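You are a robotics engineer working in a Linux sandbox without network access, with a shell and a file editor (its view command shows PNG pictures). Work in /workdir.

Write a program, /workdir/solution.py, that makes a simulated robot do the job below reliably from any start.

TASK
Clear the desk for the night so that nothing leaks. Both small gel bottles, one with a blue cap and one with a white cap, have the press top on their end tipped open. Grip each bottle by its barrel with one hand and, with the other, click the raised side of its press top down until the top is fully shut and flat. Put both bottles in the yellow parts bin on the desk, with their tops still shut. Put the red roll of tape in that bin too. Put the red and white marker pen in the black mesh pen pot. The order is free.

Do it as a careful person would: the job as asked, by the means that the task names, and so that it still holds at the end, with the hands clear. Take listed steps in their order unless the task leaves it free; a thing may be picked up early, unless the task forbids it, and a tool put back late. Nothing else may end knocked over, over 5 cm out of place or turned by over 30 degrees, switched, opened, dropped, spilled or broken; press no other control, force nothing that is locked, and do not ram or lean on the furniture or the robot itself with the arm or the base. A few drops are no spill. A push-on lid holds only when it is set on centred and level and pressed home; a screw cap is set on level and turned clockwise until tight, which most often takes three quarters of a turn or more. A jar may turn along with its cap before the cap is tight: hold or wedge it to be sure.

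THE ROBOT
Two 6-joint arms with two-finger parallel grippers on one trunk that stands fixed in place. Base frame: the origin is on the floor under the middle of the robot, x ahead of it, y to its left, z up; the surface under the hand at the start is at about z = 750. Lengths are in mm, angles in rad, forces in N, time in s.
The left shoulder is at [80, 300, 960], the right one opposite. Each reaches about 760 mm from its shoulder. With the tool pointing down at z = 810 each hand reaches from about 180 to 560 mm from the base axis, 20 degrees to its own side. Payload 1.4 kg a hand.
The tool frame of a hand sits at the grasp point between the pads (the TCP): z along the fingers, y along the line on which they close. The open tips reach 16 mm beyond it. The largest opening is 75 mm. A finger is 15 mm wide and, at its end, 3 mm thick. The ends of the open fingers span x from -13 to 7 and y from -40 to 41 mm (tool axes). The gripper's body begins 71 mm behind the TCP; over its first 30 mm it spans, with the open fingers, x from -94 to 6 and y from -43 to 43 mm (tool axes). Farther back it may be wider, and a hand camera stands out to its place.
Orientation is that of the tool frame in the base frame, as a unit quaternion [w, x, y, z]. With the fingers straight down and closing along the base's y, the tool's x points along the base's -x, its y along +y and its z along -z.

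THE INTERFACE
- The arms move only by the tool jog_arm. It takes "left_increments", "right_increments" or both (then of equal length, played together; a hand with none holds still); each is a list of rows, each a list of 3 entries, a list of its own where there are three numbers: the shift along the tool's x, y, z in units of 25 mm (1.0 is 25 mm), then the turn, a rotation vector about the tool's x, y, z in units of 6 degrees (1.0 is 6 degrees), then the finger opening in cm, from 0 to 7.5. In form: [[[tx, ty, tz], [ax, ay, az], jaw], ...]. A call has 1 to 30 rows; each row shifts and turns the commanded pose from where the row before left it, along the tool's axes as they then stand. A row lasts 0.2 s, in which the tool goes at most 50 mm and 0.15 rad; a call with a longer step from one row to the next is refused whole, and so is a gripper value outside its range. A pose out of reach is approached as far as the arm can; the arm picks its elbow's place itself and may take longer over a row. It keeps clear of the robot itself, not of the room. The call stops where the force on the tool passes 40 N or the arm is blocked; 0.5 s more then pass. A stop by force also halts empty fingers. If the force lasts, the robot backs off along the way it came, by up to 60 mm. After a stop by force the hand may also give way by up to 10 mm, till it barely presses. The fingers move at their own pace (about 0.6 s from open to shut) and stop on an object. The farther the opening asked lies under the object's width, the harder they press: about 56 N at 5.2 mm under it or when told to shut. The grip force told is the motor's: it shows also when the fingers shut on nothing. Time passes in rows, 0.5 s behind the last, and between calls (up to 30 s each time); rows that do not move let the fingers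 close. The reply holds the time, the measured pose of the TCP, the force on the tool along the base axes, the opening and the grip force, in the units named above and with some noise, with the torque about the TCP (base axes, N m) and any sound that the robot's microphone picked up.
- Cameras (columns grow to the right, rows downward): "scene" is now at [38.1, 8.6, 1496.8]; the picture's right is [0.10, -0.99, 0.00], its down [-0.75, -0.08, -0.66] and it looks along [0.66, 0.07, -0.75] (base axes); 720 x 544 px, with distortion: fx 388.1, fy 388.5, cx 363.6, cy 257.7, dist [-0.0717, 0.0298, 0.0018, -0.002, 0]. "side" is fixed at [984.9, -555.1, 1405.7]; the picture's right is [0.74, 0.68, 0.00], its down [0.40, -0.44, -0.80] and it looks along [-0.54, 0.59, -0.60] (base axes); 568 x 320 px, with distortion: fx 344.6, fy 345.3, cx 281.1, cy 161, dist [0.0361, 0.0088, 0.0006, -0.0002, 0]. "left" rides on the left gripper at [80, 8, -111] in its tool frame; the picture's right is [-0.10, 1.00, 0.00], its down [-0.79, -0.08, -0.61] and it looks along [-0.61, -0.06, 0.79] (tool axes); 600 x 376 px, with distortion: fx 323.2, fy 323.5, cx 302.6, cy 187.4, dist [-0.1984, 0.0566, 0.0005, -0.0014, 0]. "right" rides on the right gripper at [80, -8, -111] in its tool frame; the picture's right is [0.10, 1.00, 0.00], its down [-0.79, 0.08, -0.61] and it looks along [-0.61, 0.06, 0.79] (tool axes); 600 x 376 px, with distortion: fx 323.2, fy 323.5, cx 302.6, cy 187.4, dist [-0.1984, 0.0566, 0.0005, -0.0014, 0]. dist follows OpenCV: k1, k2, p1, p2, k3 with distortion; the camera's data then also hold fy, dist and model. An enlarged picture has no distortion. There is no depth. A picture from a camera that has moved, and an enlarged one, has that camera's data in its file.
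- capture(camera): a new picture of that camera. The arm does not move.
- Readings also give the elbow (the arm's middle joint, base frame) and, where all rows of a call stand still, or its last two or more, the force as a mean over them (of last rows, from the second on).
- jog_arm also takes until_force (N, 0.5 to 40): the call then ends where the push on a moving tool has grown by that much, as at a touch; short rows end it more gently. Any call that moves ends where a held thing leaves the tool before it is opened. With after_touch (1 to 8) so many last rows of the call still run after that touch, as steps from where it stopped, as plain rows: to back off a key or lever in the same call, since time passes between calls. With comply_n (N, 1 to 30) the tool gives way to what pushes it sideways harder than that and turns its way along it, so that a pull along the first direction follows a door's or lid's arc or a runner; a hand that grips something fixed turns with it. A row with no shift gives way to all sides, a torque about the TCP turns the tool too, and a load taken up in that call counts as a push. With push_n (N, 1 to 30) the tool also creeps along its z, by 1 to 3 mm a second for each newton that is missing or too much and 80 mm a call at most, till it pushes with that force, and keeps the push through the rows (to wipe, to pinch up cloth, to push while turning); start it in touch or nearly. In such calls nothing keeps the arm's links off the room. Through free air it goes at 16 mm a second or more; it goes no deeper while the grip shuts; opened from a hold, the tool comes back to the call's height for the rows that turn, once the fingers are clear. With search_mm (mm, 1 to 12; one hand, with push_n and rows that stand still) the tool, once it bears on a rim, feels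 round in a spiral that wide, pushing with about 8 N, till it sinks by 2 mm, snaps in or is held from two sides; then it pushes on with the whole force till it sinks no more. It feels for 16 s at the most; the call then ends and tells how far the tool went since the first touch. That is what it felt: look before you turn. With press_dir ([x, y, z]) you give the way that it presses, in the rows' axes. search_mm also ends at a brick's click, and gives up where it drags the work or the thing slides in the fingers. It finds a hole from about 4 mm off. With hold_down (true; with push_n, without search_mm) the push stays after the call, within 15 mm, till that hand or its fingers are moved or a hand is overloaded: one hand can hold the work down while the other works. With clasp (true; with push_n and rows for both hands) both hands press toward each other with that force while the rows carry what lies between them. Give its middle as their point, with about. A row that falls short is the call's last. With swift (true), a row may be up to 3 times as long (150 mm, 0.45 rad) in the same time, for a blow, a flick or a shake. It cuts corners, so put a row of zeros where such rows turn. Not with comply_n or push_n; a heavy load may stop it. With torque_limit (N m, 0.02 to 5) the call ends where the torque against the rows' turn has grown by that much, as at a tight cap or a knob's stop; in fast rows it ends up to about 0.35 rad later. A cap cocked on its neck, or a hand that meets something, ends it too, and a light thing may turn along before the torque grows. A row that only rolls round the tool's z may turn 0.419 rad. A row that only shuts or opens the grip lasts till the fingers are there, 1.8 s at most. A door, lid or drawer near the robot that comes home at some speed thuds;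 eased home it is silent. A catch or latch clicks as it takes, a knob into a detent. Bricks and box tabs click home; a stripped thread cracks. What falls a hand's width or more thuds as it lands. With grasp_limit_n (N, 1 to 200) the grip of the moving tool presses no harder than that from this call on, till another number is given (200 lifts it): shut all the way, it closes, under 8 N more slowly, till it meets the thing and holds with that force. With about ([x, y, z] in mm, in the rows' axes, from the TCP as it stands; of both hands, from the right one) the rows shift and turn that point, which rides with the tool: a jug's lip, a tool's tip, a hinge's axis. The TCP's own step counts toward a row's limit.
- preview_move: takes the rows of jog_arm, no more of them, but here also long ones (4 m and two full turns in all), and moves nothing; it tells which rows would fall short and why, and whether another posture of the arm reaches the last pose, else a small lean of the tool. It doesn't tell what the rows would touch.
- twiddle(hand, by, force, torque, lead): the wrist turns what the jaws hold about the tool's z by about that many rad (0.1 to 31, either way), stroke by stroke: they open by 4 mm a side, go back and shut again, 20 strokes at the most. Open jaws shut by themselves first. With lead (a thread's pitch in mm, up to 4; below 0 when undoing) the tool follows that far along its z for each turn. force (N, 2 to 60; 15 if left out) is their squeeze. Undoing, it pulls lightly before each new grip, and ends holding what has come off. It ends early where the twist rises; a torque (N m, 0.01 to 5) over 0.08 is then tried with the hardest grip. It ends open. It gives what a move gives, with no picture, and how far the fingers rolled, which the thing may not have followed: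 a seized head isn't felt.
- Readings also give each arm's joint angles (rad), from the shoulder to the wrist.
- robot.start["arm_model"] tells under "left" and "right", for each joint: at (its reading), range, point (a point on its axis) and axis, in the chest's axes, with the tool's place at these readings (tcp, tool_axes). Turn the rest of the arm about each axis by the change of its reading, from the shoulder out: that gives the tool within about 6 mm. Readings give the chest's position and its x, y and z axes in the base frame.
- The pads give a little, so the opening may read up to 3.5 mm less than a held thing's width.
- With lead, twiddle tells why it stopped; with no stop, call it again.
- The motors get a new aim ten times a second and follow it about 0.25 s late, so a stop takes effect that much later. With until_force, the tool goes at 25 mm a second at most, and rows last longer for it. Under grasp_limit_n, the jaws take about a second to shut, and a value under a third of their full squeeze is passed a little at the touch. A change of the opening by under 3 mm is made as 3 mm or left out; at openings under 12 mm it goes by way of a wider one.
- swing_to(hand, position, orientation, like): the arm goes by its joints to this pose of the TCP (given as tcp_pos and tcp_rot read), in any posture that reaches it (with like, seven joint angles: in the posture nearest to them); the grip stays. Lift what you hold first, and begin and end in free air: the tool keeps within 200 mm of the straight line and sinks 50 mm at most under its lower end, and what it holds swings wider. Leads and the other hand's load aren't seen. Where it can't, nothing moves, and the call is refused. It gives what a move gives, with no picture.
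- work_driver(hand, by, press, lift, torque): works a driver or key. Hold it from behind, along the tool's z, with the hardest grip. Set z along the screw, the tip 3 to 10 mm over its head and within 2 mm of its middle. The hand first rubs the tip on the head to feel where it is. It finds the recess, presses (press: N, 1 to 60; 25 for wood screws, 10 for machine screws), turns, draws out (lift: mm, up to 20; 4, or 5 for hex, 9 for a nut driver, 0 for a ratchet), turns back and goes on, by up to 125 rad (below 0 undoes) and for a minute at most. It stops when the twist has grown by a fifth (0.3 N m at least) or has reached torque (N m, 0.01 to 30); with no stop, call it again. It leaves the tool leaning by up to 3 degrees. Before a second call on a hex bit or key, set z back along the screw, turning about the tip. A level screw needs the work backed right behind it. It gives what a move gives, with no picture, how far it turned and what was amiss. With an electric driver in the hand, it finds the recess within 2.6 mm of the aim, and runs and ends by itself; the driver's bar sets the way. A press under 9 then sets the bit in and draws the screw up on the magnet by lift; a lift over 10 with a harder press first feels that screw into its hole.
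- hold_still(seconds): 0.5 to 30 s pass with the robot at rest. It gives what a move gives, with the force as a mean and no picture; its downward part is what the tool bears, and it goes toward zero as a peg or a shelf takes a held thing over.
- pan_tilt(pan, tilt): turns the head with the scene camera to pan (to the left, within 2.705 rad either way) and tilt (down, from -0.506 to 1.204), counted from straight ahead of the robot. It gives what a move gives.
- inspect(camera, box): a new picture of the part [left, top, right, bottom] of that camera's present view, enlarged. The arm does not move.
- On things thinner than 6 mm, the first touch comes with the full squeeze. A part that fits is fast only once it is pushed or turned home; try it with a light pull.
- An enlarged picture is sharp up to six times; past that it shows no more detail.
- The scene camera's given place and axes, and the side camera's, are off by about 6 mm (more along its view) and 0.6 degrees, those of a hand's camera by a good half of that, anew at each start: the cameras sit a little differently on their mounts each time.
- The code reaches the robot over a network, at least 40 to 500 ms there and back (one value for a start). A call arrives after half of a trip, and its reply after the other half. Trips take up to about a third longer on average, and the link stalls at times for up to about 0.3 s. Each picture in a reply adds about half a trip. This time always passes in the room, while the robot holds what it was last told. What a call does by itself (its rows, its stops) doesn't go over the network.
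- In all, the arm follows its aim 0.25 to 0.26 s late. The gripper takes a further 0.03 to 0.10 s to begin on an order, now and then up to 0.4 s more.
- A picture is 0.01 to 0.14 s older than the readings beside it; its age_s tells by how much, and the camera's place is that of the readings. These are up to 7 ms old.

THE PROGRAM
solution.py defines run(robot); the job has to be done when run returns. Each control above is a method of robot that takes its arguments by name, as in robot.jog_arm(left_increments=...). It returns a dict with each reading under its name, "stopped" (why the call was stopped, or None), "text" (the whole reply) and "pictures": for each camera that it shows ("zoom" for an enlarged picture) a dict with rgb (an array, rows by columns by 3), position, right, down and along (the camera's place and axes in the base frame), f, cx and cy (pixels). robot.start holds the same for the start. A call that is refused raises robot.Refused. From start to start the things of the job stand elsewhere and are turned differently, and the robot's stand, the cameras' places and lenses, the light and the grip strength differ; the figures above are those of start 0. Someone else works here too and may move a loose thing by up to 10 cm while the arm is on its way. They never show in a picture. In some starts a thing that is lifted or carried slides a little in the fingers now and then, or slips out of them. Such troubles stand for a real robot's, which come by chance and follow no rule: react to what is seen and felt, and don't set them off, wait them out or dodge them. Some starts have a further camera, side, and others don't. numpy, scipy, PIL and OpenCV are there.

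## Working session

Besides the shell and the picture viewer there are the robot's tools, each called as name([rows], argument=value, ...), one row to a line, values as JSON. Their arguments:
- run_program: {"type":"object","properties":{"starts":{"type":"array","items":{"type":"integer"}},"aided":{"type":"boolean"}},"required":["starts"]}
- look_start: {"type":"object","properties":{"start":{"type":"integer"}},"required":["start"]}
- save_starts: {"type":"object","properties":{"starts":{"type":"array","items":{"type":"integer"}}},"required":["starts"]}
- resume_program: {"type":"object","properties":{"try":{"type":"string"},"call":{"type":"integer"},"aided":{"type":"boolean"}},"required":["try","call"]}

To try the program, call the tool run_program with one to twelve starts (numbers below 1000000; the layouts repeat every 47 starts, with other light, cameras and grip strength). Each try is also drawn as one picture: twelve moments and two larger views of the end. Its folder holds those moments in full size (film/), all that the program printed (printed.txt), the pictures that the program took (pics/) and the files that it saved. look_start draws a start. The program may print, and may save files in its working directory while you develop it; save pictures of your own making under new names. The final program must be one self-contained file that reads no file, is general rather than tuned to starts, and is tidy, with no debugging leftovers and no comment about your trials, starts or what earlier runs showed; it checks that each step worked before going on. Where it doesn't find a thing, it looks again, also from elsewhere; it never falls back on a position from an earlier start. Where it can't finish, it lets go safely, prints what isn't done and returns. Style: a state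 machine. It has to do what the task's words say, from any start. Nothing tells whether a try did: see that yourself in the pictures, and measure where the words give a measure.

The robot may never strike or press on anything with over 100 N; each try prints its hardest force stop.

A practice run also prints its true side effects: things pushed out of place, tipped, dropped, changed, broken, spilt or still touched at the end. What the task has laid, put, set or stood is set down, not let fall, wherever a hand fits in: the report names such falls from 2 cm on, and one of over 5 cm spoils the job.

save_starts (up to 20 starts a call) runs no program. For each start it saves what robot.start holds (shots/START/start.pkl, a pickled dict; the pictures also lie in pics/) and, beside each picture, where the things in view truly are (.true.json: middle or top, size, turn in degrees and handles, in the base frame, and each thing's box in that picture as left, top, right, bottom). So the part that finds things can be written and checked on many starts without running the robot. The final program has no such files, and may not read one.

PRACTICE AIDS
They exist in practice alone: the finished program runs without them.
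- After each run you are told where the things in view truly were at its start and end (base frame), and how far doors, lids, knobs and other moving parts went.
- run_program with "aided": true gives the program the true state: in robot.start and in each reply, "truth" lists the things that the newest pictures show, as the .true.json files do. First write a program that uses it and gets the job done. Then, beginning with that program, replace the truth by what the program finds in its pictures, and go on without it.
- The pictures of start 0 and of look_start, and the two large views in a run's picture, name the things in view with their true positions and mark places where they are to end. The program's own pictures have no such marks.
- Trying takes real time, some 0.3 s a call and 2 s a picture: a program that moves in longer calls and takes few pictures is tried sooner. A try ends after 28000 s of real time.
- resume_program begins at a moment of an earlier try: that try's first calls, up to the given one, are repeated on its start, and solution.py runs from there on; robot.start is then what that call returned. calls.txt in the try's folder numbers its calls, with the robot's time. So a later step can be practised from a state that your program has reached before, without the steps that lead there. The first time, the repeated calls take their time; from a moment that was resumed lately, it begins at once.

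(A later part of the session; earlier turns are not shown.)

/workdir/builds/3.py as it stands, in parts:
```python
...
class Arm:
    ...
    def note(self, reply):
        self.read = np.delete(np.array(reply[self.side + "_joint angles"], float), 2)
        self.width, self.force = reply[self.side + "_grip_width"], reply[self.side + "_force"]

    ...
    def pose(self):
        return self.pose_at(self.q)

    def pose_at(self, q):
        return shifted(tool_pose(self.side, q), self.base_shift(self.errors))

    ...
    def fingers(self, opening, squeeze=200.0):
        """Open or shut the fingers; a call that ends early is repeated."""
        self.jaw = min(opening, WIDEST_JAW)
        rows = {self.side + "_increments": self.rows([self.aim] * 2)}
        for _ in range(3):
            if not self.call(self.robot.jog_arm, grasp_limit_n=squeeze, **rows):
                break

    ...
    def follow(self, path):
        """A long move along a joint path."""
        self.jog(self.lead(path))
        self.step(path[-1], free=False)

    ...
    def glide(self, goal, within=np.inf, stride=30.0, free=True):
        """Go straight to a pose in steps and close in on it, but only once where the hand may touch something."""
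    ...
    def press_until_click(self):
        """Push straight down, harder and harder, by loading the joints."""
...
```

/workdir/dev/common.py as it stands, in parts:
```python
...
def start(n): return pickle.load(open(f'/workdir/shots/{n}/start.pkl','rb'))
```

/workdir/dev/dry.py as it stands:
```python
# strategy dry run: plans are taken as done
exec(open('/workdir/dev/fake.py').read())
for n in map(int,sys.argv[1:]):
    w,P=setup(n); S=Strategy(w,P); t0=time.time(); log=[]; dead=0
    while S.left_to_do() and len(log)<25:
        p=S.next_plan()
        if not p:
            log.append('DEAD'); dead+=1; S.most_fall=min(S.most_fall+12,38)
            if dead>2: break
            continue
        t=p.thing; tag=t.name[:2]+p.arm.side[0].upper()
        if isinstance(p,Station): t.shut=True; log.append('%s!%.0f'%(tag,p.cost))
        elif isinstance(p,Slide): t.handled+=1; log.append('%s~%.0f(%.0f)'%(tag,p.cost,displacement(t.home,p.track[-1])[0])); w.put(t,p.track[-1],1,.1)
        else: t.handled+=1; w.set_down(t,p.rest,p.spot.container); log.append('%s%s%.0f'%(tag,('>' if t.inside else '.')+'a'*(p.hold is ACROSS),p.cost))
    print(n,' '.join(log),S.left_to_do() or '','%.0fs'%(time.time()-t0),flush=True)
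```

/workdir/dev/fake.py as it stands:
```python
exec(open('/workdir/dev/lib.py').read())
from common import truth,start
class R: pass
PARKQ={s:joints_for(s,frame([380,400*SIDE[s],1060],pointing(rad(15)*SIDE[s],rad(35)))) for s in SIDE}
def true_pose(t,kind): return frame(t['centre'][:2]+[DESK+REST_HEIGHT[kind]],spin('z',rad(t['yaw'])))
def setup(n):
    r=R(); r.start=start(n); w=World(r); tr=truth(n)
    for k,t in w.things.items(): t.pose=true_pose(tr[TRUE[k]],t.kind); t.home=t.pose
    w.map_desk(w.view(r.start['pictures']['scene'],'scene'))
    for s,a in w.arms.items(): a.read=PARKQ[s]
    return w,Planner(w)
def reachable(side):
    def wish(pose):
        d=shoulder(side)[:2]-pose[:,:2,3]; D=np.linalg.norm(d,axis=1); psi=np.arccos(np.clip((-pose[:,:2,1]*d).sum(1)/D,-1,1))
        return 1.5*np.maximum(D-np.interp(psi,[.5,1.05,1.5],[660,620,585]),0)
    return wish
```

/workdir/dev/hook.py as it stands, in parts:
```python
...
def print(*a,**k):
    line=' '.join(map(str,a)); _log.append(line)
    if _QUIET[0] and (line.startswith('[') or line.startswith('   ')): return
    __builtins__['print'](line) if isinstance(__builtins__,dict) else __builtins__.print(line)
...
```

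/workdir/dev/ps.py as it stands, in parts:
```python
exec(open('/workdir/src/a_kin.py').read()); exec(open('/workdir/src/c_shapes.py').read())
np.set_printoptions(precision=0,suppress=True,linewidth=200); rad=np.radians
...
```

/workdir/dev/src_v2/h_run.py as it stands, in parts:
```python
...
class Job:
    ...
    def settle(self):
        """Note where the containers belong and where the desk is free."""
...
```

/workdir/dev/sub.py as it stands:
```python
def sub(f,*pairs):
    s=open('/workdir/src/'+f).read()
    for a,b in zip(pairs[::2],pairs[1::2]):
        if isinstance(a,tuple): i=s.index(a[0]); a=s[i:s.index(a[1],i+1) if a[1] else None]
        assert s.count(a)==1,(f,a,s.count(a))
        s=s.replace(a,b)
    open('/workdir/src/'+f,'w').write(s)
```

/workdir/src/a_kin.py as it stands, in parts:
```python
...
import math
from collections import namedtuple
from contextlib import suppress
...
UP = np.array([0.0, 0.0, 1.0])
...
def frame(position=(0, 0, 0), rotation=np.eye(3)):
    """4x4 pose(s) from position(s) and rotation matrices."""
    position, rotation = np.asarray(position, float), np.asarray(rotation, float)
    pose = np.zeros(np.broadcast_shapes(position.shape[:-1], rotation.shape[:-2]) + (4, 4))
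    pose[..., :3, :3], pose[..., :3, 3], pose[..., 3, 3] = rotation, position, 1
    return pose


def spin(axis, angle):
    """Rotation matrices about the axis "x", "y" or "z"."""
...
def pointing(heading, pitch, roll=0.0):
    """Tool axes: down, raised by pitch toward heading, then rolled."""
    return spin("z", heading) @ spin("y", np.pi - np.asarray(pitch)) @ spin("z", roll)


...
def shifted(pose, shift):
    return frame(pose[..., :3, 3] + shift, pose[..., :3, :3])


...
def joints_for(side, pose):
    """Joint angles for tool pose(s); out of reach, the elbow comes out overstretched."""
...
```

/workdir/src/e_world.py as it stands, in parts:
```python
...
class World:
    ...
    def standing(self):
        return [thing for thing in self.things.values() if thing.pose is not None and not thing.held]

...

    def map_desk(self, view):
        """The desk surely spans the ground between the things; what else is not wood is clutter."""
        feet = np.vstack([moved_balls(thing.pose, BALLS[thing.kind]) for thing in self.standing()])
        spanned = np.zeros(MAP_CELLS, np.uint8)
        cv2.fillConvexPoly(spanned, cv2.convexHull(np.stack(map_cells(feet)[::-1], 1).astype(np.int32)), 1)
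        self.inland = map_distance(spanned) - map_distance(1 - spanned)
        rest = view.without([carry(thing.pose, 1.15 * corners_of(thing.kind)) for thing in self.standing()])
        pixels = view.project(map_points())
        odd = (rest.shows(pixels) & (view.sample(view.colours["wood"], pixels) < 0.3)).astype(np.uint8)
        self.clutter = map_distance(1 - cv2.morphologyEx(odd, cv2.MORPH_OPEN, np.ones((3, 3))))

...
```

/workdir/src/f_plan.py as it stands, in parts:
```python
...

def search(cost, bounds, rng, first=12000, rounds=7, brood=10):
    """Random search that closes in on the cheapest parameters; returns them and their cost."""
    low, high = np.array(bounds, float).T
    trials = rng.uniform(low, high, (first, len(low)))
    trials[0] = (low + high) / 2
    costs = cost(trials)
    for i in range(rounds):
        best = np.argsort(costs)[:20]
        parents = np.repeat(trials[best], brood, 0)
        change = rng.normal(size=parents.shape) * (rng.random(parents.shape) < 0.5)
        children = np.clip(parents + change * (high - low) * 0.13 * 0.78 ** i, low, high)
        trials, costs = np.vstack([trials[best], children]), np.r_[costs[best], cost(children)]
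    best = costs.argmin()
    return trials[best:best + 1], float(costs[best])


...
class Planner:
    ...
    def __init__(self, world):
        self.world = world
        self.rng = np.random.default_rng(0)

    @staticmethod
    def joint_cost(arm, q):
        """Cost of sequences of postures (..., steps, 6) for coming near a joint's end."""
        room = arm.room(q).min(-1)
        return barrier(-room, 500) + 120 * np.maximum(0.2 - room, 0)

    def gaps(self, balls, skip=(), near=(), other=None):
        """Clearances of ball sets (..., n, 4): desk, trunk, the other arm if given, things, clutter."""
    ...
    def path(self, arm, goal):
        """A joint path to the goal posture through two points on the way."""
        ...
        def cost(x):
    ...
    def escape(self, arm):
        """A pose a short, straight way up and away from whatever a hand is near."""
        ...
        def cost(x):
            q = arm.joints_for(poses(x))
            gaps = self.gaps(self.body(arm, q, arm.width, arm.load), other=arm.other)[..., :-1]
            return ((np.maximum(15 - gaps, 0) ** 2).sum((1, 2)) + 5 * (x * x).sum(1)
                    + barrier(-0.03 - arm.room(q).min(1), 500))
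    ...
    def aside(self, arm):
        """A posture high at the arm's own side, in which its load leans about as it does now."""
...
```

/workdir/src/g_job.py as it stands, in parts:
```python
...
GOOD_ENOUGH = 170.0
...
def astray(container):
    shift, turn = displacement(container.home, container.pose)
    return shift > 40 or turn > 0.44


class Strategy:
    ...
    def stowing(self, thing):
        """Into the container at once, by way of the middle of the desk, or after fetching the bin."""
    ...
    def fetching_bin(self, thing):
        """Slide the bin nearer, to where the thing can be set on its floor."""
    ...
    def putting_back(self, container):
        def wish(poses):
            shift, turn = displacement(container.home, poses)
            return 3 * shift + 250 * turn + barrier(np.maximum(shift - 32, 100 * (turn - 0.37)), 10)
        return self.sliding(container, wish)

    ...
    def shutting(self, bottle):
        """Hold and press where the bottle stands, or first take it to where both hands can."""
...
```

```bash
            q_leave = arm.joints_for(leave)
            cheap = cheap + self.joint_cost(arm, q_leave) + (0 if thing.held else self.joint_cost(arm, q_come))
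            cheap += barrier(spot.rim + 10 - lowest(leave[:, -1] @ grip, shape), 10)

            def dear(i):
                total = self.crowding(self.gaps(self.body(arm, q_leave[i], hold.free, thing, grip[i, None]), [thing]))
                if not thing.held:
                    total += self.crowding(self.gaps(arm.balls(q_come[i, :3], hold.open), ignore, [thing]))
                    as_read = arm_balls(arm.side, q_come[i, 0] - arm.offsets, hold.open)
                    total += barrier(3 - trunk_gap(as_read.reshape(-1, 4)).reshape(len(i), -1).min(1), 10)
                return total
            return staged(cheap, dear)

        bounds = [(-1, 1)] * 4 + [(0, 1), (0.2, 1)] + spot.bounds(thing)
        x, price = search(cost, bounds, self.rng, 12000 * effort, 6 + 2 * effort, 10 * effort)
        come, leave, _, rest, _ = build(x)
        return Move(arm, thing, hold, price, come[0, 0], come[0, -1], spot, leave[0, 0], leave[0, -1], rest[0])

    def slide(self, arm, thing, wish, ignore=()):
        """Plan to pinch the rim of a container and slide it to where wish(poses) is least.

        A wall that is pinched askew swings into line with the fingers as they close.
        """
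        hold, part = BY_RIM[thing.kind], np.linspace(0, 1, 7)[:, None]
        skip = [thing, *ignore, *(other for other in self.world.standing() if other.inside is thing)]

        def build(x):
            if thing.kind == "bin":
                back = np.abs(x[:, 0]) < 0.33
                rim = np.where(back[:, None], np.c_[42 * x[:, 1], 111 + 0 * back],
                               np.c_[71 * np.sign(x[:, 0]), 88 * x[:, 1]])
                heading = np.where(back, 0, np.pi / 2) + np.pi * (x[:, 2] > 0)
                askew = np.sign(x[:, 11]) * np.maximum(np.abs(x[:, 11]) - 0.4, 0) * ~back
                cost = 12.0 * back + 150 * np.abs(askew)
            else:
                rim = 39 * np.c_[np.cos(3.3 * x[:, 0]), np.sin(3.3 * x[:, 0])]
                heading, askew, cost = 3.3 * x[:, 0] + np.pi / 2 + np.pi * (x[:, 2] > 0), 0 * x[:, 0], 0.0
            height = REST_HEIGHT[thing.kind] - 20 + 16 * np.cos(x[:, 3]) + 7 * np.sin(x[:, 3])
            pinch = frame(np.c_[rim, height], pointing(heading, x[:, 3]))
            take = thing.pose @ frame(pinch[:, :3, 3], pointing(heading + askew, x[:, 3]))
            lined_up = take @ inverse(pinch)
            start = np.c_[lined_up[:, :2, 3], askew + yaw_of(thing.pose)]
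            end = x[:, 5:8] + [*thing.pose[:2, 3], yaw_of(thing.pose)]
            steps = start[:, None] + (end - start)[:, None] * part + 4 * part * (1 - part) * x[:, None, 8:11]
            track = resting(thing.kind, steps[..., 2], steps)
            cost = cost + np.linalg.norm(np.diff(steps * [1, 1, 90], axis=1), axis=-1).sum(1) / 8
            return way_out(take, x[:, 4], lambda way: 45, 3), track, pinch, cost

        def cost(x):
            come, track, pinch, cheap = build(x)
            hand = track @ pinch[:, None]
            leave = shifted(hand[:, -1:], (come[:, -1, :3, 3] - come[:, 0, :3, 3])[:, None])
            q = arm.joints_for(np.concatenate([come, hand, leave], 1))
            cheap = cheap + self.joint_cost(arm, q) + wish(track[:, -1])

            def dear(i):
                total = self.crowding(self.gaps(arm.balls(q[i, :3], hold.open), ignore, [thing]))
                total += self.crowding(self.gaps(arm.balls(q[i, 3:], hold.open), skip))
                total += self.crowding((self.gaps(moved_balls(track[i], BALLS[thing.kind]), skip) + relief)[..., 1:])
                return total + self.world.off_desk(thing.kind, track[i]).max(1)
            return staged(cheap, dear, 200)

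        relief = np.maximum(8 - self.gaps(moved_balls(thing.pose, BALLS[thing.kind]), skip), 0)
        bounds = [(-1, 1)] * 3 + [(0.2, 1.3), (0.4, 1), (-260, 260), (-260, 260), (-1.2, 1.2),
                                  (-70, 70), (-70, 70), (-0.4, 0.4), (-1.1, 1.1)]
        x, price = search(cost, bounds, self.rng, 40000, 12)
        come, track, pinch, _ = build(x)
        return Slide(arm, thing, hold, price, come[0, 0], come[0, -1], track[0] @ pinch[0], track[0])

    def viewpoint(self, arm, target, wish):
        """Plan a posture high over the things from which the hand's camera sees a point."""
        def build(x):
            axes = pointing(x[:, 0], np.pi / 2 - x[:, 1], x[:, 2])
            camera = frame(target - axes[:, :, 2] * x[:, 3:4], axes @ spin("x", -x[:, 4]))
            return camera, arm.joints_for(camera @ inverse(arm.mount))

        def cost(x):
            camera, q = build(x)
            cheap = self.joint_cost(arm, q[:, None]) + wish(camera, q) + x[:, 3] / 12

            def dear(i):
                balls = arm.balls(q[i, None], WIDEST_JAW)
                low = (balls[:, 0, :, 2] - balls[:, 0, :, 3]).min(1)
                return self.crowding(self.gaps(balls, other=arm.other), 25.0) + barrier(DESK + 150 - low, 5)
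            return staged(cheap, dear, 200)

        x, price = search(cost, [(-3.3, 3.3), (0.5, 1.45), (-3.3, 3.3), (260, 460), (0.05, 0.3)], self.rng, 8000, 5)
        if price >= IMPOSSIBLE:
            raise Trouble(f"the {arm.side} hand has no way to look there")
        return build(x)[1][0]

    def station(self, holder, bottle, wish=None):
        """Plan a barrel grip and a press, where the bottle stands or, given a wish, on a new place."""
        presser = holder.other

        def build(x):
            stand = resting("bottle", x[:, 9], x[:, 7:10]) if wish else np.repeat(bottle.pose[None], len(x), 0)
            take = stand @ frame(x[:, 2:3] * UP, pointing(np.pi * (x[:, 0] > 0), x[:, 1], np.pi))
            turn = pointing(yaw_of(take @ frame(rotation=spin("y", -np.pi / 2))) + np.pi + x[:, 3], x[:, 4], x[:, 5])
            return stand, way_out(take, 0.5 * x[:, 6], lambda way: APPROACH, 3), self.press_pose(stand, turn)

        def cost(x):
            stand, come, press = build(x)
            q_hold = holder.joints_for(come)
            q_press = presser.joints_for(shifted(press[:, None], np.outer([-8, 10, 45], UP)))
            cheap = self.joint_cost(holder, q_hold) + self.joint_cost(presser, q_press) + 8 * x[:, 4] ** 2
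            if wish:
                cheap += wish(stand) + self.world.off_desk("bottle", stand)

            def dear(i):
                pressing = presser.balls(q_press[i], 0)
                total = self.crowding(self.gaps(holder.balls(q_hold[i], BY_FACES.open), [bottle]))
                total += self.crowding(self.gaps(pressing, [bottle]))
                total += self.crowding(self.gaps(moved_balls(stand[i, None], BALLS["bottle"]), [bottle])[..., 1:], 12.0)
                lack = (np.array([14, 24, 24]) - gap_between(pressing, holder.balls(q_hold[i, :1], 25))).max(1)
                return total + barrier(lack, 10) + 3 * np.maximum(lack + 12, 0)
            return staged(cheap, dear, 200)

        bounds = [(-1, 1), (0.65, 1.0), (0, 17), (-1.3, 1.3), (0.3, 1.0), (-3.6, 3.6), (0, 1),
                  (300, 640), (-230, 260), (-3.3, 3.3)]
        x, price = search(cost, bounds, self.rng, 60000 if wish else 6000, 9)
        stand, come, press = build(x)
        return Station(holder, bottle, BY_FACES, price, come[0, 0], come[0, -1], stand[0], press[0, :3, :3])

''',
('class InBin:','class InPot'),'''class InBin:
    """Anywhere on the floor of the bin; flat things may be let go aslant, no higher than most_fall."""

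    def __init__(self, container, most_fall):
        self.container, self.most_fall, self.rim = container, most_fall, DESK + 125

    def bounds(self, thing):
        return [(-50, 50), (-95, 95), (-3.3, 3.3), (-0.7, 0.7), (-0.7, 0.7), (0, self.most_fall), (-1, 1)]

    def poses(self, thing, x, grip):
        tip = thing.tip * (x[:, 6] > 0)
        flat = (tip != 0) | (thing.kind == "tape")
        rest = resting(thing.kind, x[:, 2], carry(self.container.pose, x[:, :3] * [1, 1, 0]), tip, CONTAINER_FLOOR)
        pose = frame(rest[:, :3, 3], spin("x", x[:, 3] * flat) @ spin("y", x[:, 4] * flat) @ rest[:, :3, :3])
        fall = (CONTAINER_FLOOR + x[:, 5] - lowest(pose, BALLS[thing.kind])) * flat
        return shifted(pose, fall[:, None] * UP), 4 * fall + barrier(fall - self.most_fall - 0.5, 10)


''',
('    def __init__(self, world, wish, around',None),'''    def __init__(self, world, wish, around=(480, 50, 0, 0), spread=(260, 330, 3.3, 1)):
        self.world, self.wish, self.container, self.rim = world, wish, None, DESK
        self.around, self.spread = np.array(around, float), np.array(spread, float)

    def bounds(self, thing):
        return list(zip(self.around - self.spread, self.around + self.spread))

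    def poses(self, thing, x, grip):
        tip = thing.tip * (x[:, 3] > 0)
        pose = resting(thing.kind, x[:, 2], x[:, :3], tip)
        return pose, self.wish(pose) + self.world.off_desk(thing.kind, pose) + 150 * np.abs(tip)
''')
E
cat > src/g_job.py <<'E'


# ------------------------------------------------------------ what to do next

GOOD_ENOUGH = 170.0
LEAST_FALL, MOST_FALL = 12.0, 38.0
MIDDLE = np.array([440.0, 0.0])


def cheapest(plans):
    """The cheapest of the plans, or None if none is possible."""
    return min((plan for plan in plans if plan and plan.cost < IMPOSSIBLE), key=lambda plan: plan.cost, default=None)


def distance_from(point, poses):
    return np.linalg.norm(poses[..., :2, 3] - point[:2], axis=-1)


def displacement(pose, poses):
    """How far poses are shifted and turned from a pose on the desk."""
    return distance_from(pose[:2, 3], poses), np.abs(wrap(yaw_of(poses) - yaw_of(pose)))


def overreach(side, flat, poses):
    """By how much poses of the bin are too far for an arm to set a flat or an upright thing on its floor."""
    far = distance_from(shoulder(side), poses)
    askew = np.arccos(np.clip(((poses[..., :2, 3] - shoulder(side)[:2]) * poses[..., :2, 1]).sum(-1) / far, -1, 1))
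    return far - np.interp(askew, [0.5, 1.05, 1.5], [660, 620, 585] if flat else [715, 690, 670])


def astray(container):
    shift, turn = displacement(container.home, container.pose)
    return shift > 40 or turn > 0.44


class Strategy:
    """Chooses the next Move, Slide or Station from the state of things."""

    def __init__(self, world, planner):
        self.world, self.planner, self.arms = world, planner, list(world.arms.values())
        self.tape, self.marker, self.pot, self.bin = (world.things[name] for name in ("tape", "marker", "pot", "bin"))
        self.bottles = [world.things["blue bottle"], world.things["white bottle"]]
        self.most_fall = LEAST_FALL
        self.bin_wanted_near = False

    def goal(self, thing):
        """The container that a thing is ready to go into, if any."""
        if thing.is_container or (thing.kind == "bottle" and not thing.shut):
            return None
        return self.pot if thing is self.marker else self.bin

    def stowed(self, thing):
        return thing.inside is not None and thing.inside is self.goal(thing)

    def left_to_do(self):
        tasks = [f"shut the {bottle.name}" for bottle in self.bottles if not bottle.shut]
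        tasks += [f"put the {thing.name} away" for thing in (*self.bottles, self.tape, self.marker)
                  if not self.stowed(thing)]
        return tasks + [f"put the {box.name} back" for box in (self.bin, self.pot)
                        if box.pose is not None and astray(box)]

    def next_plan(self):
        return next(filter(None, self.options()), None)

    def options(self):
        """Plans for the open tasks, most urgent first; None where a task can't be done just now."""
        for arm in self.arms:
            if arm.load:
                yield self.placing(arm)
                return
        known = [thing for thing in self.world.standing() if not self.stowed(thing)]
        bottles = sorted((bottle for bottle in self.bottles if bottle in known),
                         key=lambda bottle: (not bottle.shut, distance_from(MIDDLE, bottle.pose)))
        if self.bin in known:
            if self.tape in known:
                yield self.stowing(self.tape)
            home_will_do = min(overreach(side, False, self.bin.home) for side in SIDE) < 20
            if bottles and astray(self.bin) and home_will_do and not self.bin_wanted_near:
                yield self.putting_back(self.bin)
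        for bottle in bottles:
            if not bottle.shut:
                yield self.shutting(bottle)
            elif self.bin in known:
                yield self.stowing(bottle)
        if self.bin in known and astray(self.bin):
            yield self.putting_back(self.bin)
        if self.pot in known and astray(self.pot):
            yield self.putting_back(self.pot)
        if self.marker in known and self.pot in known:
            yield self.stowing(self.marker)

    def spot_for(self, thing, extra_fall=0.0):
        return InPot(self.pot) if thing is self.marker else InBin(self.bin, self.most_fall + extra_fall)

    def moving(self, thing, spot, ignore=()):
        """The best move of a thing to a spot; further holds are tried only if the usual one is poor."""
        best = None
        for hold in holds_for(thing):
            if not (best and best.cost < GOOD_ENOUGH / 2):
                best = cheapest([best, *(self.planner.move(arm, thing, hold, spot, ignore=ignore) for arm in self.arms)])
        return best

    def placing(self, arm):
        """Where a thing that is in the hand can go: into its container, or else onto the desk."""
        thing, goal = arm.load, self.goal(arm.load)
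        spots = [self.spot_for(thing, 6.0)] if goal and goal.pose is not None else []
        moves = (self.planner.move(arm, thing, thing.hold, spot, 2) for spot in [*spots, self.handy(thing, arm.side)])
        return next((move for move in moves if move.cost < IMPOSSIBLE), None)

    def loose(self, but):
        """The things that could be moved out of the way, the handiest first."""
        return [thing for thing in (self.marker, self.tape, *self.bottles, self.pot)
                if thing.pose is not None and not thing.inside and thing is not but]

    def stowing(self, thing):
        """Into the container at once, by way of the middle of the desk, or after fetching the bin."""
        spot = self.spot_for(thing)
        direct = self.moving(thing, spot)
        if direct and direct.cost < GOOD_ENOUGH:
            return direct
        side = min(SIDE, key=lambda side: distance_from(shoulder(side), spot.container.pose))
        first = self.moving(thing, self.handy(thing, side))
        if not (direct or first):
            return self.freeing(thing)
        if thing.tip:
            return direct or first
        best = cheapest([direct, first and thing.handled < 6 and self.relayed(first, spot)])
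        if spot.container is self.bin and self.bin.handled < 6 and not (best and best.cost < GOOD_ENOUGH + 50):
            fetch = self.fetching_bin(thing)
            self.bin_wanted_near |= bool(fetch) and thing.kind == "bottle"
            return fetch or best
        return best

    def handy(self, thing, side):
        """The middle of the desk, where both arms reach, and this one easily."""
        def wish(poses):
            way = unit(poses[:, :2, 3] - shoulder(side)[:2])
            across = (way * poses[:, :2, 1]).sum(1) * (thing.kind == "marker")
            cap_away = (way * poses[:, :2, 2]).sum(1)
            return 0.3 * distance_from(MIDDLE + [0, 70 * SIDE[side]], poses) + 40 * across ** 2 + 40 * cap_away
        return OnDesk(self.world, wish)

    def relayed(self, first, spot):
        """A first move, priced by the move to the spot that could follow it."""
        thing = first.thing
        pose, thing.pose = thing.pose, first.rest
        second = self.moving(thing, spot)
        thing.pose = pose
        return second and first._replace(cost=second.cost + 50)

    def freeing(self, thing):
        """Clear away what keeps the hands from gripping a thing."""
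        for other in self.loose(thing):
            near = distance_from(thing.pose[:2, 3], other.pose) < 250
            move = near and self.moving(thing, self.handy(thing, "left"), [other])
            if move:
                hand = moved_balls(np.array([move.take, move.before]), hand_balls(move.arm.side, move.hold.open))
                return self.clearing(other, [hand])
        return None

    def fetching_bin(self, thing):
        """Slide the bin nearer, to where the thing can be set on its floor."""
        def too_far(poses):
            return np.array([overreach(side, thing is self.tape, poses) for side in SIDE])

        now = too_far(self.bin.pose).min()
        relay = np.array([[np.clip(distance_from(shoulder(side), thing.pose) - 540, 0, 60) / 2] for side in SIDE])
        for allowed in sorted({min(12, now - 30), min(75, now - 30)}):
            def wish(poses):
                far = too_far(poses)
                return barrier(far.min(0) - allowed, 5) + (1.5 * np.maximum(far - min(0, now - 55), 0) + relay).min(0)

            plan = self.sliding(self.bin, wish)
            if plan:
                return plan
        return None

    def putting_back(self, container):
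        def wish(poses):
            shift, turn = displacement(container.home, poses)
            return 3 * shift + 250 * turn + barrier(np.maximum(shift - 32, 100 * (turn - 0.37)), 10)
        return self.sliding(container, wish)

    def sliding(self, container, wish):
        """Slide a container, or first clear away what blocks it."""
        def slide(arms, ignore):
            return cheapest(self.planner.slide(arm, container, wish, ignore) for arm in arms)

        others = self.loose(container)
        plan = slide(self.arms, [])
        unblocked = not plan and slide(self.arms, others)
        for blockers in [*combinations(others, 1), *combinations(others, 2)] if unblocked else []:
            later = slide([unblocked.arm], blockers)
            plan = later and self.clearing(blockers[0], [
                moved_balls(later.track, BALLS[container.kind]),
                moved_balls(later.hand, hand_balls(later.arm.side, later.hold.open))])
            if plan:
                break
        return plan

    def clearing(self, thing, swept):
        """Get a thing out of the way of these sets of balls."""
        if thing.handled >= 4:
            return None
        swept = np.concatenate([balls.reshape(-1, 4) for balls in swept])
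        swept = cKDTree(swept[swept[:, 2] < DESK + 2 * REST_HEIGHT[thing.kind] + 40, :2])

        def wish(poses):
            room = swept.query(poses[:, :2, 3])[0] - np.abs(corners_of(thing.kind)[:, :2]).max()
            return barrier(28 - room, 5) + 0.1 * distance_from(thing.pose[:2, 3], poses)

        if thing is self.pot:
            return cheapest(self.planner.slide(arm, thing, wish) for arm in self.arms)
        away = self.moving(thing, InPot(self.pot)) if thing is self.marker and self.pot.pose is not None else None
        return away or self.moving(thing, OnDesk(self.world, wish))

    def shutting(self, bottle):
        """Hold and press where the bottle stands, or first take it to where both hands can."""
        stay = None if bottle.tip or bottle.inside else cheapest(self.planner.station(arm, bottle) for arm in self.arms)
        if stay and (stay.cost < GOOD_ENOUGH or bottle.handled >= 3):
            return stay
        if bottle.handled >= 8:
            return None
        stations = [self.planner.station(arm, bottle, lambda poses: 0.05 * distance_from(bottle.pose[:2, 3], poses))
                    for arm in self.arms]
        moves = []
        for station in stations:
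            if station.cost < (stay.cost - 50 if stay else IMPOSSIBLE):
                spot = OnDesk(self.world, lambda poses: 0, [*station.stand[:2, 3], yaw_of(station.stand), 0], 0)
                move = self.moving(bottle, spot)
                moves.append(move and move._replace(cost=move.cost + station.cost))
        plan = cheapest(moves) or stay
        if plan is None and cheapest(stations):
            plan = self.moving(bottle, self.handy(bottle, cheapest(stations).arm.side)) or self.freeing(bottle)
        return plan
E
cat > src/h_run.py <<'E'


# ------------------------------------------------------------ state machine

HEAD = {"pan": 0.15, "tilt": 0.95}
DESK_QUARTERS = np.array([[450, -170, DESK], [450, 220, DESK], [680, -160, DESK], [680, 200, DESK]])
SURE_OF_LABELS = 0.22
MOST_SEARCHES, MOST_TROUBLES, MOST_STEPS = 3, 16, 60


class Job:
    """The states of the job; each does one step, checks it and returns the next state."""

    def __init__(self, robot):
        self.robot, self.world = robot, World(robot)
        self.arms, self.things = list(self.world.arms.values()), list(self.world.things.values())
        self.planner = Planner(self.world)
        self.strategy = Strategy(self.world, self.planner)
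        self.plan = self.scene = None
        self.steps = self.dead_ends = 0

    # ---- seeing

    def picture(self, camera, points=None):
        """A view from a camera, enlarged round the points if they are given."""
        if points is None:
            return self.world.view(self.robot.capture(camera=camera)["pictures"][camera], camera)
        whole = self.scene if camera == "scene" else self.world.hand_view(self.world.arms[camera])
        pixels = np.clip(whole.project(points), 0, whole.size)
        half = whole.size * np.clip((np.ptp(pixels, axis=0) / whole.size).max(), 1 / 6, 1) / 2
        middle = np.clip((pixels.min(0) + pixels.max(0)) / 2, half, whole.size - half)
        box = np.r_[middle - half, middle + half].astype(int).tolist()
        return self.world.view(self.robot.inspect(camera=camera, box=box)["pictures"]["zoom"], camera)

    def close_up(self, camera, thing, margin):
        margin += 100 * (thing.kind == "bin")
        return self.picture(camera, thing.pose[:3, 3] + block(*[(-margin, margin)] * 2, (-45, 60)))

    def overview(self):
        return self.picture("scene", block((190, 860), (-450, 450), (DESK, DESK + 60)))

    def all_in_place(self, view, wanted=None):
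        """Learn from a view; the head takes a closer look at whatever is missed, or wanted and hidden."""
        self.world.observe(view)
        unseen = {thing: thing.missed for thing in self.world.on_desk()
                  if thing.missed or (thing is wanted and not thing.seen)}
        for thing, missed in unseen.items():
            self.world.observe(self.close_up("scene", thing, 150))
            if thing is wanted and missed and not thing.seen:
                thing.missed_at.append(thing.pose[:3, 3])
                thing.doubted = thing.misses(thing.pose) <= 2
            thing.doubted |= thing.missed
        return not any(thing.doubted for thing in self.things)

    def trace(self, thing):
        """Find a thing again that seems to have moved."""
        before = thing.pose
        view = self.close_up("scene", thing, 160)
        self.world.observe(view)
        if self.world.find(view, thing, before[:3, 3], 135):
            if thing.is_container and not thing.touched:
                thing.home = thing.pose @ inverse(before) @ thing.home
        elif not (thing.seen and thing.is_container):
            self.world.lose(thing)

    def find_missing(self, view, centre, radius):
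        for thing in sorted(self.missing(), key=lambda thing: -WIDTH[thing.kind]):
            if self.world.find(view, thing, centre, radius) and thing.home is None:
                thing.home = thing.pose

    def missing(self):
        return [thing for thing in self.things if thing.pose is None and not thing.inside]

    def unread(self):
        return [bottle for bottle in self.strategy.bottles if bottle.pose is not None and not bottle.tip
                and not bottle.shut and bottle.readings < 5 and bottle.certainty() < SURE_OF_LABELS]

    # ---- moving

    def travel(self, arm, pose):
        arm.follow(self.planner.path(arm, arm.joints_for(pose)))

    def park(self, arm):
        if arm.load:
            arm.follow(self.planner.path(arm, self.planner.aside(arm)))
        elif arm.miss(park_pose(arm)) > 40:
            self.travel(arm, park_pose(arm))

    def look_from(self, arm, point, wish=lambda cameras, q: 80 * cameras[:, 2, 2]):
        """Take the open hand to where its camera sees a point, from above unless wish says otherwise."""
        q = self.planner.viewpoint(arm, point, wish)
        arm.jaw = WIDEST_JAW
        arm.follow(self.planner.path(arm, q))

    def nearest_arms(self, point):
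        return sorted(self.arms, key=lambda arm: np.linalg.norm(shoulder(arm.side) - point))

    def check_hold(self):
        arm, hold = self.plan.arm, self.plan.hold
        if not hold.least < arm.width < hold.most:
            raise Trouble(f"the {arm.side} hand does not hold the {self.plan.thing.name}")

    # ---- states: getting to know the desk

    def survey(self):
        first_views = [self.world.view(self.robot.start["pictures"][arm.side], arm.side) for arm in self.arms]
        self.robot.pan_tilt(**HEAD)
        self.scene = self.picture("scene")
        for arm in self.arms:
            arm.relax()
            arm.follow(arm.joints_for(np.array([shifted(arm.pose, 35 * UP), park_pose(arm)])))
        self.find_missing(self.overview(), *WORK_AREA)
        for first in first_views:
            self.world.observe(first, fingers=True)
        return self.calibrate

    def calibrate(self):
        """Let each hand look at the things from a few sides, which shows how its joints are off."""
        for arm in self.arms:
            postures = [arm.first_read]
            for _ in range(2):
                places = np.array([thing.pose[:3, 3] for thing in self.world.standing()] + [[*MIDDLE, DESK]])
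                weights = np.exp(-np.linalg.norm(places - shoulder(arm.side), axis=1) / 150)

                def wish(cameras, q):
                    x, y, z = np.moveaxis(carry(inverse(cameras), places), -1, 0)
                    framed = (np.abs(x) < 0.7 * z) & (y > -0.45 * z) & (y < -0.02 * z)
                    sameness = sum(np.exp(-(((q - other) / 0.8) ** 2).sum(1) / 2) for other in postures)
                    return 60 * sameness - 25 * np.minimum((framed * 350 / np.maximum(z, 300)).sum(1), 3.5)

                self.look_from(arm, np.average(places, 0, weights), wish)
                postures.append(arm.q)
                view = self.picture(arm.side)
                self.world.observe(view, fingers=True)
                self.find_missing(view, *WORK_AREA)
            self.park(arm)
        return self.review

    def review(self):
        """With both hands out of the way, see whether all is still where it is thought to be."""
        for arm in self.arms:
            self.park(arm)
        view = self.overview()
        self.all_in_place(view)
        for thing in self.things:
            if thing.doubted and thing in self.world.standing():
                self.trace(thing)
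            thing.doubted = thing.touched = False
        if not any(thing.handled for thing in self.things):
            self.world.map_desk(view)
        return self.choose

    def search(self):
        """Look for missing things with the head, then with the hands from over the bin and the desk."""
        for thing in self.missing():
            thing.searches += 1
        for place in DESK_QUARTERS:
            if self.missing():
                view = self.picture("scene", place + block((-150, 150), (-220, 220), (0, 90)))
                self.world.observe(view)
                self.find_missing(view, place, 240)
        boxes = [thing for thing in self.world.standing() if thing.is_container]
        for box, place in [*((box, box.pose[:3, 3]) for box in boxes), *((None, place) for place in DESK_QUARTERS)]:
            if self.missing():
                arm = self.nearest_arms(place)[0]
                self.look_from(arm, place)
                view = self.picture(arm.side)
                self.world.observe(view)
                self.find_missing(view, place, 280)
                for thing in self.missing():
                    if box and box is self.strategy.goal(thing) and self.world.glimpse(view, thing, box):
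                        thing.inside = box
                self.park(arm)
        return self.review

    def read_labels(self):
        """Look at a bottle from the side; its back label marks the raised side of the top."""
        bottle = self.unread()[0]
        bottle.readings += 1
        if bottle.readings == 1:
            return self.choose if self.all_in_place(self.close_up("scene", bottle, 40)) else self.review
        barrel = bottle.pose[:3, 3] + np.outer([-25, 0], UP)
        arm = self.nearest_arms(barrel[1])[bottle.readings == 4]

        def wish(cameras, q):
            way = unit(cameras[:, :3, 3] - barrel[1])
            hidden = np.mean([self.world.hidden(bottle, np.tile(point, (len(q), 1)), way) for point in barrel], 0)
            again = sum(np.exp(4 * (way @ other - 1)) for other in bottle.read_from)
            return 200 * hidden + 60 * again - 90 * np.abs(way @ bottle.pose[:3, 1]) + 60 * way[:, 2]

        self.look_from(arm, barrel[1], wish)
        view = self.close_up(arm.side, bottle, 60)
        bottle.read_from.append(unit(view.pose[:3, 3] - barrel[1]))
        self.all_in_place(view, bottle)
        return self.review

    # ---- states: choosing

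    def choose(self):
        self.plan = None
        self.steps += 1
        if self.steps > MOST_STEPS or not self.strategy.left_to_do():
            return self.finish
        if not any(arm.load for arm in self.arms):
            if any(thing.searches < MOST_SEARCHES for thing in self.missing()):
                return self.search
            if self.unread():
                return self.read_labels
        self.plan = self.strategy.next_plan()
        if self.plan:
            self.dead_ends = 0
            return self.transport if self.plan.thing.held else self.approach
        self.dead_ends += 1
        self.strategy.most_fall = min(self.strategy.most_fall + 12, MOST_FALL)
        return self.choose if self.dead_ends < 3 else self.finish

    # ---- states: taking hold

    def approach(self):
        """Bring the hand close, and correct the grip by what its camera sees."""
        plan, thing, arm = self.plan, self.plan.thing, self.plan.arm
        planned = thing.pose
        arm.jaw = plan.hold.open
        self.travel(arm, plan.before)
        if not self.all_in_place(self.picture(arm.side), thing):
            return self.review
        shift, turn = displacement(planned, thing.pose)
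        if shift > 15 or turn > (0.4 if isinstance(plan, Station) else np.inf if thing.is_round else 0.2):
            return self.review
        change = frame(thing.pose[:3, 3] - planned[:3, 3]) if thing.is_round else thing.pose @ inverse(planned)
        self.plan = plan._replace(take=change @ plan.take, before=change @ plan.before)
        return self.grip

    def grip(self):
        plan, thing, arm = self.plan, self.plan.thing, self.plan.arm
        arm.glide(plan.before)
        arm.glide(shifted(plan.take, 26 * unit(plan.before[:3, 3] - plan.take[:3, 3])), 2.0)
        thing.touched = True
        self.world.put(thing, thing.pose, 2.0, 0.02)
        if arm.glide(plan.take, 1.8, 10, free=False) > 8:
            self.world.doubt_arm(arm, 3 * ARM_DRIFT)
            raise Trouble(f"the {arm.side} hand did not get to the {thing.name}")
        arm.fingers(0, plan.hold.squeeze)
        if arm.width < plan.hold.least:
            thing.missed_at.append(thing.pose[:3, 3])
        self.check_hold()
        thing.missed_at = []
        if isinstance(plan, Station):
            return self.press
        thing.handled += 1
        if isinstance(plan, Slide):
            return self.slide
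        arm.load, thing.held, thing.inside = thing, True, None
        thing.hold, thing.grip = plan.hold, inverse(arm.pose) @ thing.pose
        thing.grip[1, 3] = (inverse(plan.take) @ thing.pose)[1, 3]
        arm.glide(shifted(arm.pose, 28 * UP), stride=16, free=False)
        return self.transport

    # ---- states: carrying and sliding

    def transport(self):
        """Carry the thing to above its spot, and correct the spot by what the hand's camera sees."""
        plan, thing, arm, container = self.plan, self.plan.thing, self.plan.arm, self.plan.spot.container
        self.check_hold()
        self.travel(arm, plan.above)
        self.check_hold()
        planned = container and container.pose
        if not self.all_in_place(self.picture(arm.side), container):
            return self.review
        rest = container.pose @ inverse(planned) @ plan.rest if container else plan.rest
        put = rest @ inverse(thing.grip)
        self.plan = plan._replace(rest=rest, put=put, above=put @ inverse(plan.put) @ plan.above)
        return self.set_down if self.planner.fits(self.plan) else self.choose

    def set_down(self):
        plan, thing, arm, container = self.plan, self.plan.thing, self.plan.arm, self.plan.spot.container
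        if container:
            container.touched = True
        arm.glide(plan.above, 2.5)
        arm.glide(shifted(plan.put, 14 * unit(plan.above[:3, 3] - plan.put[:3, 3])), 2.5)
        self.check_hold()
        arm.glide(shifted(plan.put, -1.5 * UP), 4.0, 9, free=False)
        rest = arm.pose @ thing.grip
        arm.fingers(plan.hold.free)
        arm.load = None
        self.world.set_down(thing, rest, container)
        arm.glide(shifted(arm.pose, 24 * unit(plan.above[:3, 3] - plan.put[:3, 3])), stride=13, free=False)
        arm.glide(plan.above, stride=40)
        return self.confirm

    def confirm(self):
        """See that the thing has stayed where it was put."""
        thing, container = self.plan.thing, self.plan.spot.container

        def shows(view):
            self.world.observe(view)
            return thing.seen or bool(container and self.world.glimpse(view, thing, container))

        if not shows(self.picture(self.plan.arm.side)):
            self.park(self.plan.arm)
            if not shows(self.close_up("scene", thing, 100)):
                self.world.lose(thing)
        return self.review

    def slide(self):
        plan, thing, arm = self.plan, self.plan.thing, self.plan.arm
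        grip = inverse(plan.hand[0]) @ plan.track[0]
        try:
            arm.follow(arm.line(plan.hand[1:], 12))
            arm.glide(plan.hand[-1], 4.0, free=False)
            self.check_hold()
        finally:
            pose = arm.pose @ grip
            self.world.put(thing, resting(thing.kind, yaw_of(pose), pose[:3, 3]), 8.0, 0.08)
        arm.relax()
        arm.fingers(plan.hold.free)
        arm.glide(shifted(arm.pose, plan.before[:3, 3] - plan.take[:3, 3]), stride=16, free=False)
        return self.review

    # ---- states: shutting a bottle

    def press(self):
        """One hand holds the barrel, which has turned into line with its fingers; the other clicks the top."""
        plan, bottle, holder, presser = self.plan, self.plan.thing, self.plan.arm, self.plan.arm.other
        across = unit(holder.pose[:3, 1] * [1, 1, 0])
        across *= np.sign(across @ bottle.pose[:3, 1])
        centre = bottle.pose[:3, 3] + across * (across @ (holder.pose[:3, 3] - bottle.pose[:3, 3]))
        self.world.put(bottle, frame(centre, np.stack([np.cross(across, UP), across, UP], 1)), 2.0, 0.02)
        bottle.votes -= np.abs(np.sin(YAWS))

        def over(height, lever=PRESS_LEVER):
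            return shifted(self.planner.press_pose(bottle.pose, plan.turn, lever), height * UP)

        presser.jaw, clicks = 0.0, presser.clicks
        self.travel(presser, over(45))
        for lever in (PRESS_LEVER, PRESS_LEVER + 1.5, PRESS_LEVER - 1.5):
            presser.glide(over(24))
            self.world.observe(self.close_up(presser.side, bottle, 50))
            presser.glide(over(18, lever), 1.5)
            presser.glide(over(10, lever), 1.0)
            presser.glide(over(4, lever), 1.5, free=False)
            self.check_hold()
            presser.press_until_click()
            bottle.shut = presser.clicks > clicks
            if bottle.shut:
                return self.let_go
        bottle.votes, bottle.readings = 0 * bottle.votes, 1
        raise Trouble(f"the top of the {bottle.name} did not click")

    def let_go(self):
        holder, presser = self.plan.arm, self.plan.arm.other
        presser.glide(shifted(presser.pose, 40 * UP), stride=21, free=False)
        self.park(presser)
        holder.fingers(self.plan.hold.free)
        holder.glide(self.plan.before, stride=16, free=False)
        return self.review

    # ---- states: trouble and the end

    def back_off(self):
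        """Open each hand that carries nothing, and take both away from what they are near."""
        for arm in sorted(self.arms, key=lambda arm: -arm.pose[2, 3]):
            thing = arm.load
            if thing and not thing.hold.least < arm.width < thing.hold.most:
                arm.load = None
                self.world.lose(thing)
            if arm.pose[2, 3] < DESK + 160:
                arm.relax()
                if not arm.load:
                    arm.fingers(max(arm.jaw, arm.width + 16))
                arm.glide(self.planner.escape(arm), stride=16, free=False)
            self.park(arm)

    def recover(self):
        """Start over from what is seen."""
        self.back_off()
        if self.plan and not self.plan.thing.inside:
            self.plan.thing.doubted = True
        self.plan = None
        return self.review if self.scene else self.survey

    def finish(self):
        """Set down what is still held, clear the hands, and tell what is not done."""
        with suppress(Trouble, self.robot.Refused):
            self.back_off()
            for arm in [arm for arm in self.arms if arm.load]:
                anywhere = OnDesk(self.world, lambda poses: 0.1 * distance_from(MIDDLE, poses))
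                self.plan = self.planner.move(arm, arm.load, arm.load.hold, anywhere, 3)
                self.travel(arm, self.plan.above)
                self.set_down()
                self.park(arm)
        for task in self.strategy.left_to_do():
            print("not done:", task)


def run(robot):
    job = Job(robot)
    state, troubles = job.survey, 0
    while state:
        try:
            state = state()
        except (Trouble, robot.Refused) as trouble:
            print("trouble:", trouble)
            troubles += 1
            state = job.recover if troubles < MOST_TROUBLES else job.finish
E
python3 - <<'E'
import re
def rep(f,*p):
    s=open(f).read()
    for a,b in zip(p[::2],p[1::2]):
        assert a in s,(f,a); s=s.replace(a,b)
    open(f,'w').write(s)
rep('/workdir/dev/hook.py','for k,t in job.things.items()','for k,t in job.world.things.items()','not t.holder','not t.held',"p.side,p.thing.name","p.arm.side+' '+p.hold.name,p.thing.name",'self.arm.width','p.arm.width','inspect_result check','confirm',"if abs(d[2])>3:","if t.tip: e+=',lying'\n            if abs(d[2])>3:")
rep('/workdir/dev/lib.py','t.parts,t.pose','t.parts_at(t.pose),t.pose')
rep('/workdir/dev/r4.py','(t.parts,f.pose)','(t.parts_at(f.pose),f.pose)',"'%s q%.2f s%.2f%s'%(t.name[:2],f.quality,f.share,","'%s q%.2f b%.2f s%.2f%s'%(t.name[:2],f.quality,f.blended,f.share,")
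rep('/workdir/dev/fake.py',"a.mount=inverse(a.pose)@View(r.start['pictures'][s],s).read; ",'','Planner(w,w.arms)','Planner(w)')
rep('/workdir/dev/dry.py','p.side[0]','p.arm.side[0]','S.tape_fall=min(S.tape_fall+12,38)','S.most_fall=min(S.most_fall+12,38)',"'>' if t.inside else '.',p.cost","('>' if t.inside else '.')+'a'*(p.hold is ACROSS),p.cost")
E
export OMP_NUM_THREADS=1; ./mk.sh; timeout 500 python3 dev/dry.py 0 3 12
```

```text
built builds/3.py
0 biR~42(76) taL.132 taL.142 taR>85 biR~15(1) whL.36 whL!20 whR>49 blR.40 blR!22 biR~9(56) blR>40 biR~12(1) maR>40  98s
3 biL~11(55) taL>74 biL~19(1) blR.47 blR!25 blL>31 whL.34 whL!20 whR>47 maR>32  69s
12 taL>68 whL.40 whR!22 whL>28 blR.55 blR!21 biL~49(54) blL>50 biL~33(1) maR>47  47s
```

```bash
cd /workdir; python3 - <<'E'
import sys; sys.path.insert(0,'dev')
from sub import sub
sub('f_plan.py',
'''def search(cost, bounds, rng, first=12000, rounds=7, brood=10):
    """Random search that closes in on the cheapest parameters; returns them and their cost."""''',
'''def search(cost, bounds, rng, first=12000, rounds=7, brood=10, hints=()):
    """Random search that closes in on the cheapest parameters; returns them and their cost."""''',
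'''    trials[0] = (low + high) / 2
''','''    trials[:1 + len(hints)] = np.clip([(low + high) / 2, *hints], low, high)
''',
'''        self.rng = np.random.default_rng(0)
''','''        self.rng = np.random.default_rng(0)
        self.found = defaultdict(list)

    def search_again(self, task, cost, bounds, *effort):
        """A search that also tries what was found for the same kind of task before."""
        x, price = search(cost, bounds, self.rng, *effort, hints=self.found[task][-12:])
        self.found[task].append(x[0])
        return x, price
''',
'search(cost, bounds, self.rng, 12000 * effort, 6 + 2 * effort, 10 * effort)','self.search_again((arm, hold, type(spot)), cost, bounds, 12000 * effort, 6 + 2 * effort, 10 * effort)',
'search(cost, bounds, self.rng, 40000, 12)','self.search_again((arm, thing), cost, bounds, 40000, 12)',
'search(cost, bounds, self.rng, 60000 if wish else 6000, 9)','self.search_again(holder, cost, bounds, 60000 if wish else 6000, 9)')
sub('a_kin.py','import namedtuple','import defaultdict, namedtuple')
sub('g_job.py',
('        if self.bin in known:\n            if self.tape','            elif self.bin in known:'),'''        if self.bin in known and self.tape in known:
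            yield self.stowing(self.tape)
        for bottle in bottles:
            if not bottle.shut:
                plan = self.shutting(bottle)
                if not (plan and plan.cost < GOOD_ENOUGH) and self.bin in known and astray(self.bin):
                    yield self.putting_back(self.bin)
                yield plan
''',
'''        self.bin_wanted_near = False
''','',
'''            fetch = self.fetching_bin(thing)
            self.bin_wanted_near |= bool(fetch) and thing.kind == "bottle"
            return fetch or best
''','''            return self.fetching_bin(thing) or best
''')
sub('h_run.py','''            self.world.map_desk(view)
''','''            self.world.settle(view)
''')
sub('e_world.py','''    def map_desk(self, view):
        """The desk surely spans the ground between the things; what else is not wood is clutter."""
''','''    def settle(self, view):
        """Note where the things belong. The desk surely spans the ground between them; the rest is clutter or wood."""
        if not self.standing():
            return
        for thing in self.standing():
            thing.home = thing.pose
''')
E
sed -i 's/w.map_desk/w.settle/' dev/fake.py
export OMP_NUM_THREADS=1; ./mk.sh; (python3 dev/dry.py $(seq 0 46) > dev/dry1.txt 2>&1 &) ; timeout 100 python3 - <<'E'
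# smoke test with a kinematic stand-in for the arm calls
exec(open('/workdir/dev/fake.py').read())
w,P=setup(3); a=w.arms['left']
class Rb:
    class Refused(Exception): pass
    def rep(s): 
        d=dict(start(3)); 
        for k,b in w.arms.items(): d[k+'_joint angles']=np.insert(b.aim if b is a else b.read,2,0)
        d['stopped']=None; d['text']=''; return d
    def swing_to(s,**k): a.aim=np.delete(k['like'],2); return s.rep()
    def jog_arm(s,**k): return s.rep()
a.robot=Rb(); a.aim=a.read
a.follow(P.path(a,a.joints_for(frame([400,200,900],pointing(0,.3))))); print(a.pose[:3,3])
print(a.glide(shifted(a.pose,-30*UP),1.),a.trail*1000); print(P.escape(a)[:3,3]); a.fingers(80); a.press_until_click()
t=w.things['tape']; a.load=t; t.held=True; t.grip=frame([0,23,5],spin('y',np.pi)); print(a.pose_at(P.aside(a))[:3,3])
E
```

```text
built builds/4.py
[398.9 199.9 894.8]
1.9388901269351935 [[ 3.   1.6  0.5  2.   4.5  3. ]
 [-3.  -3.2 -2.  -0.5 -4.5 -3. ]]
[399.3 199.7 926.7]
[ 373.3  388.9 1036.7]
```

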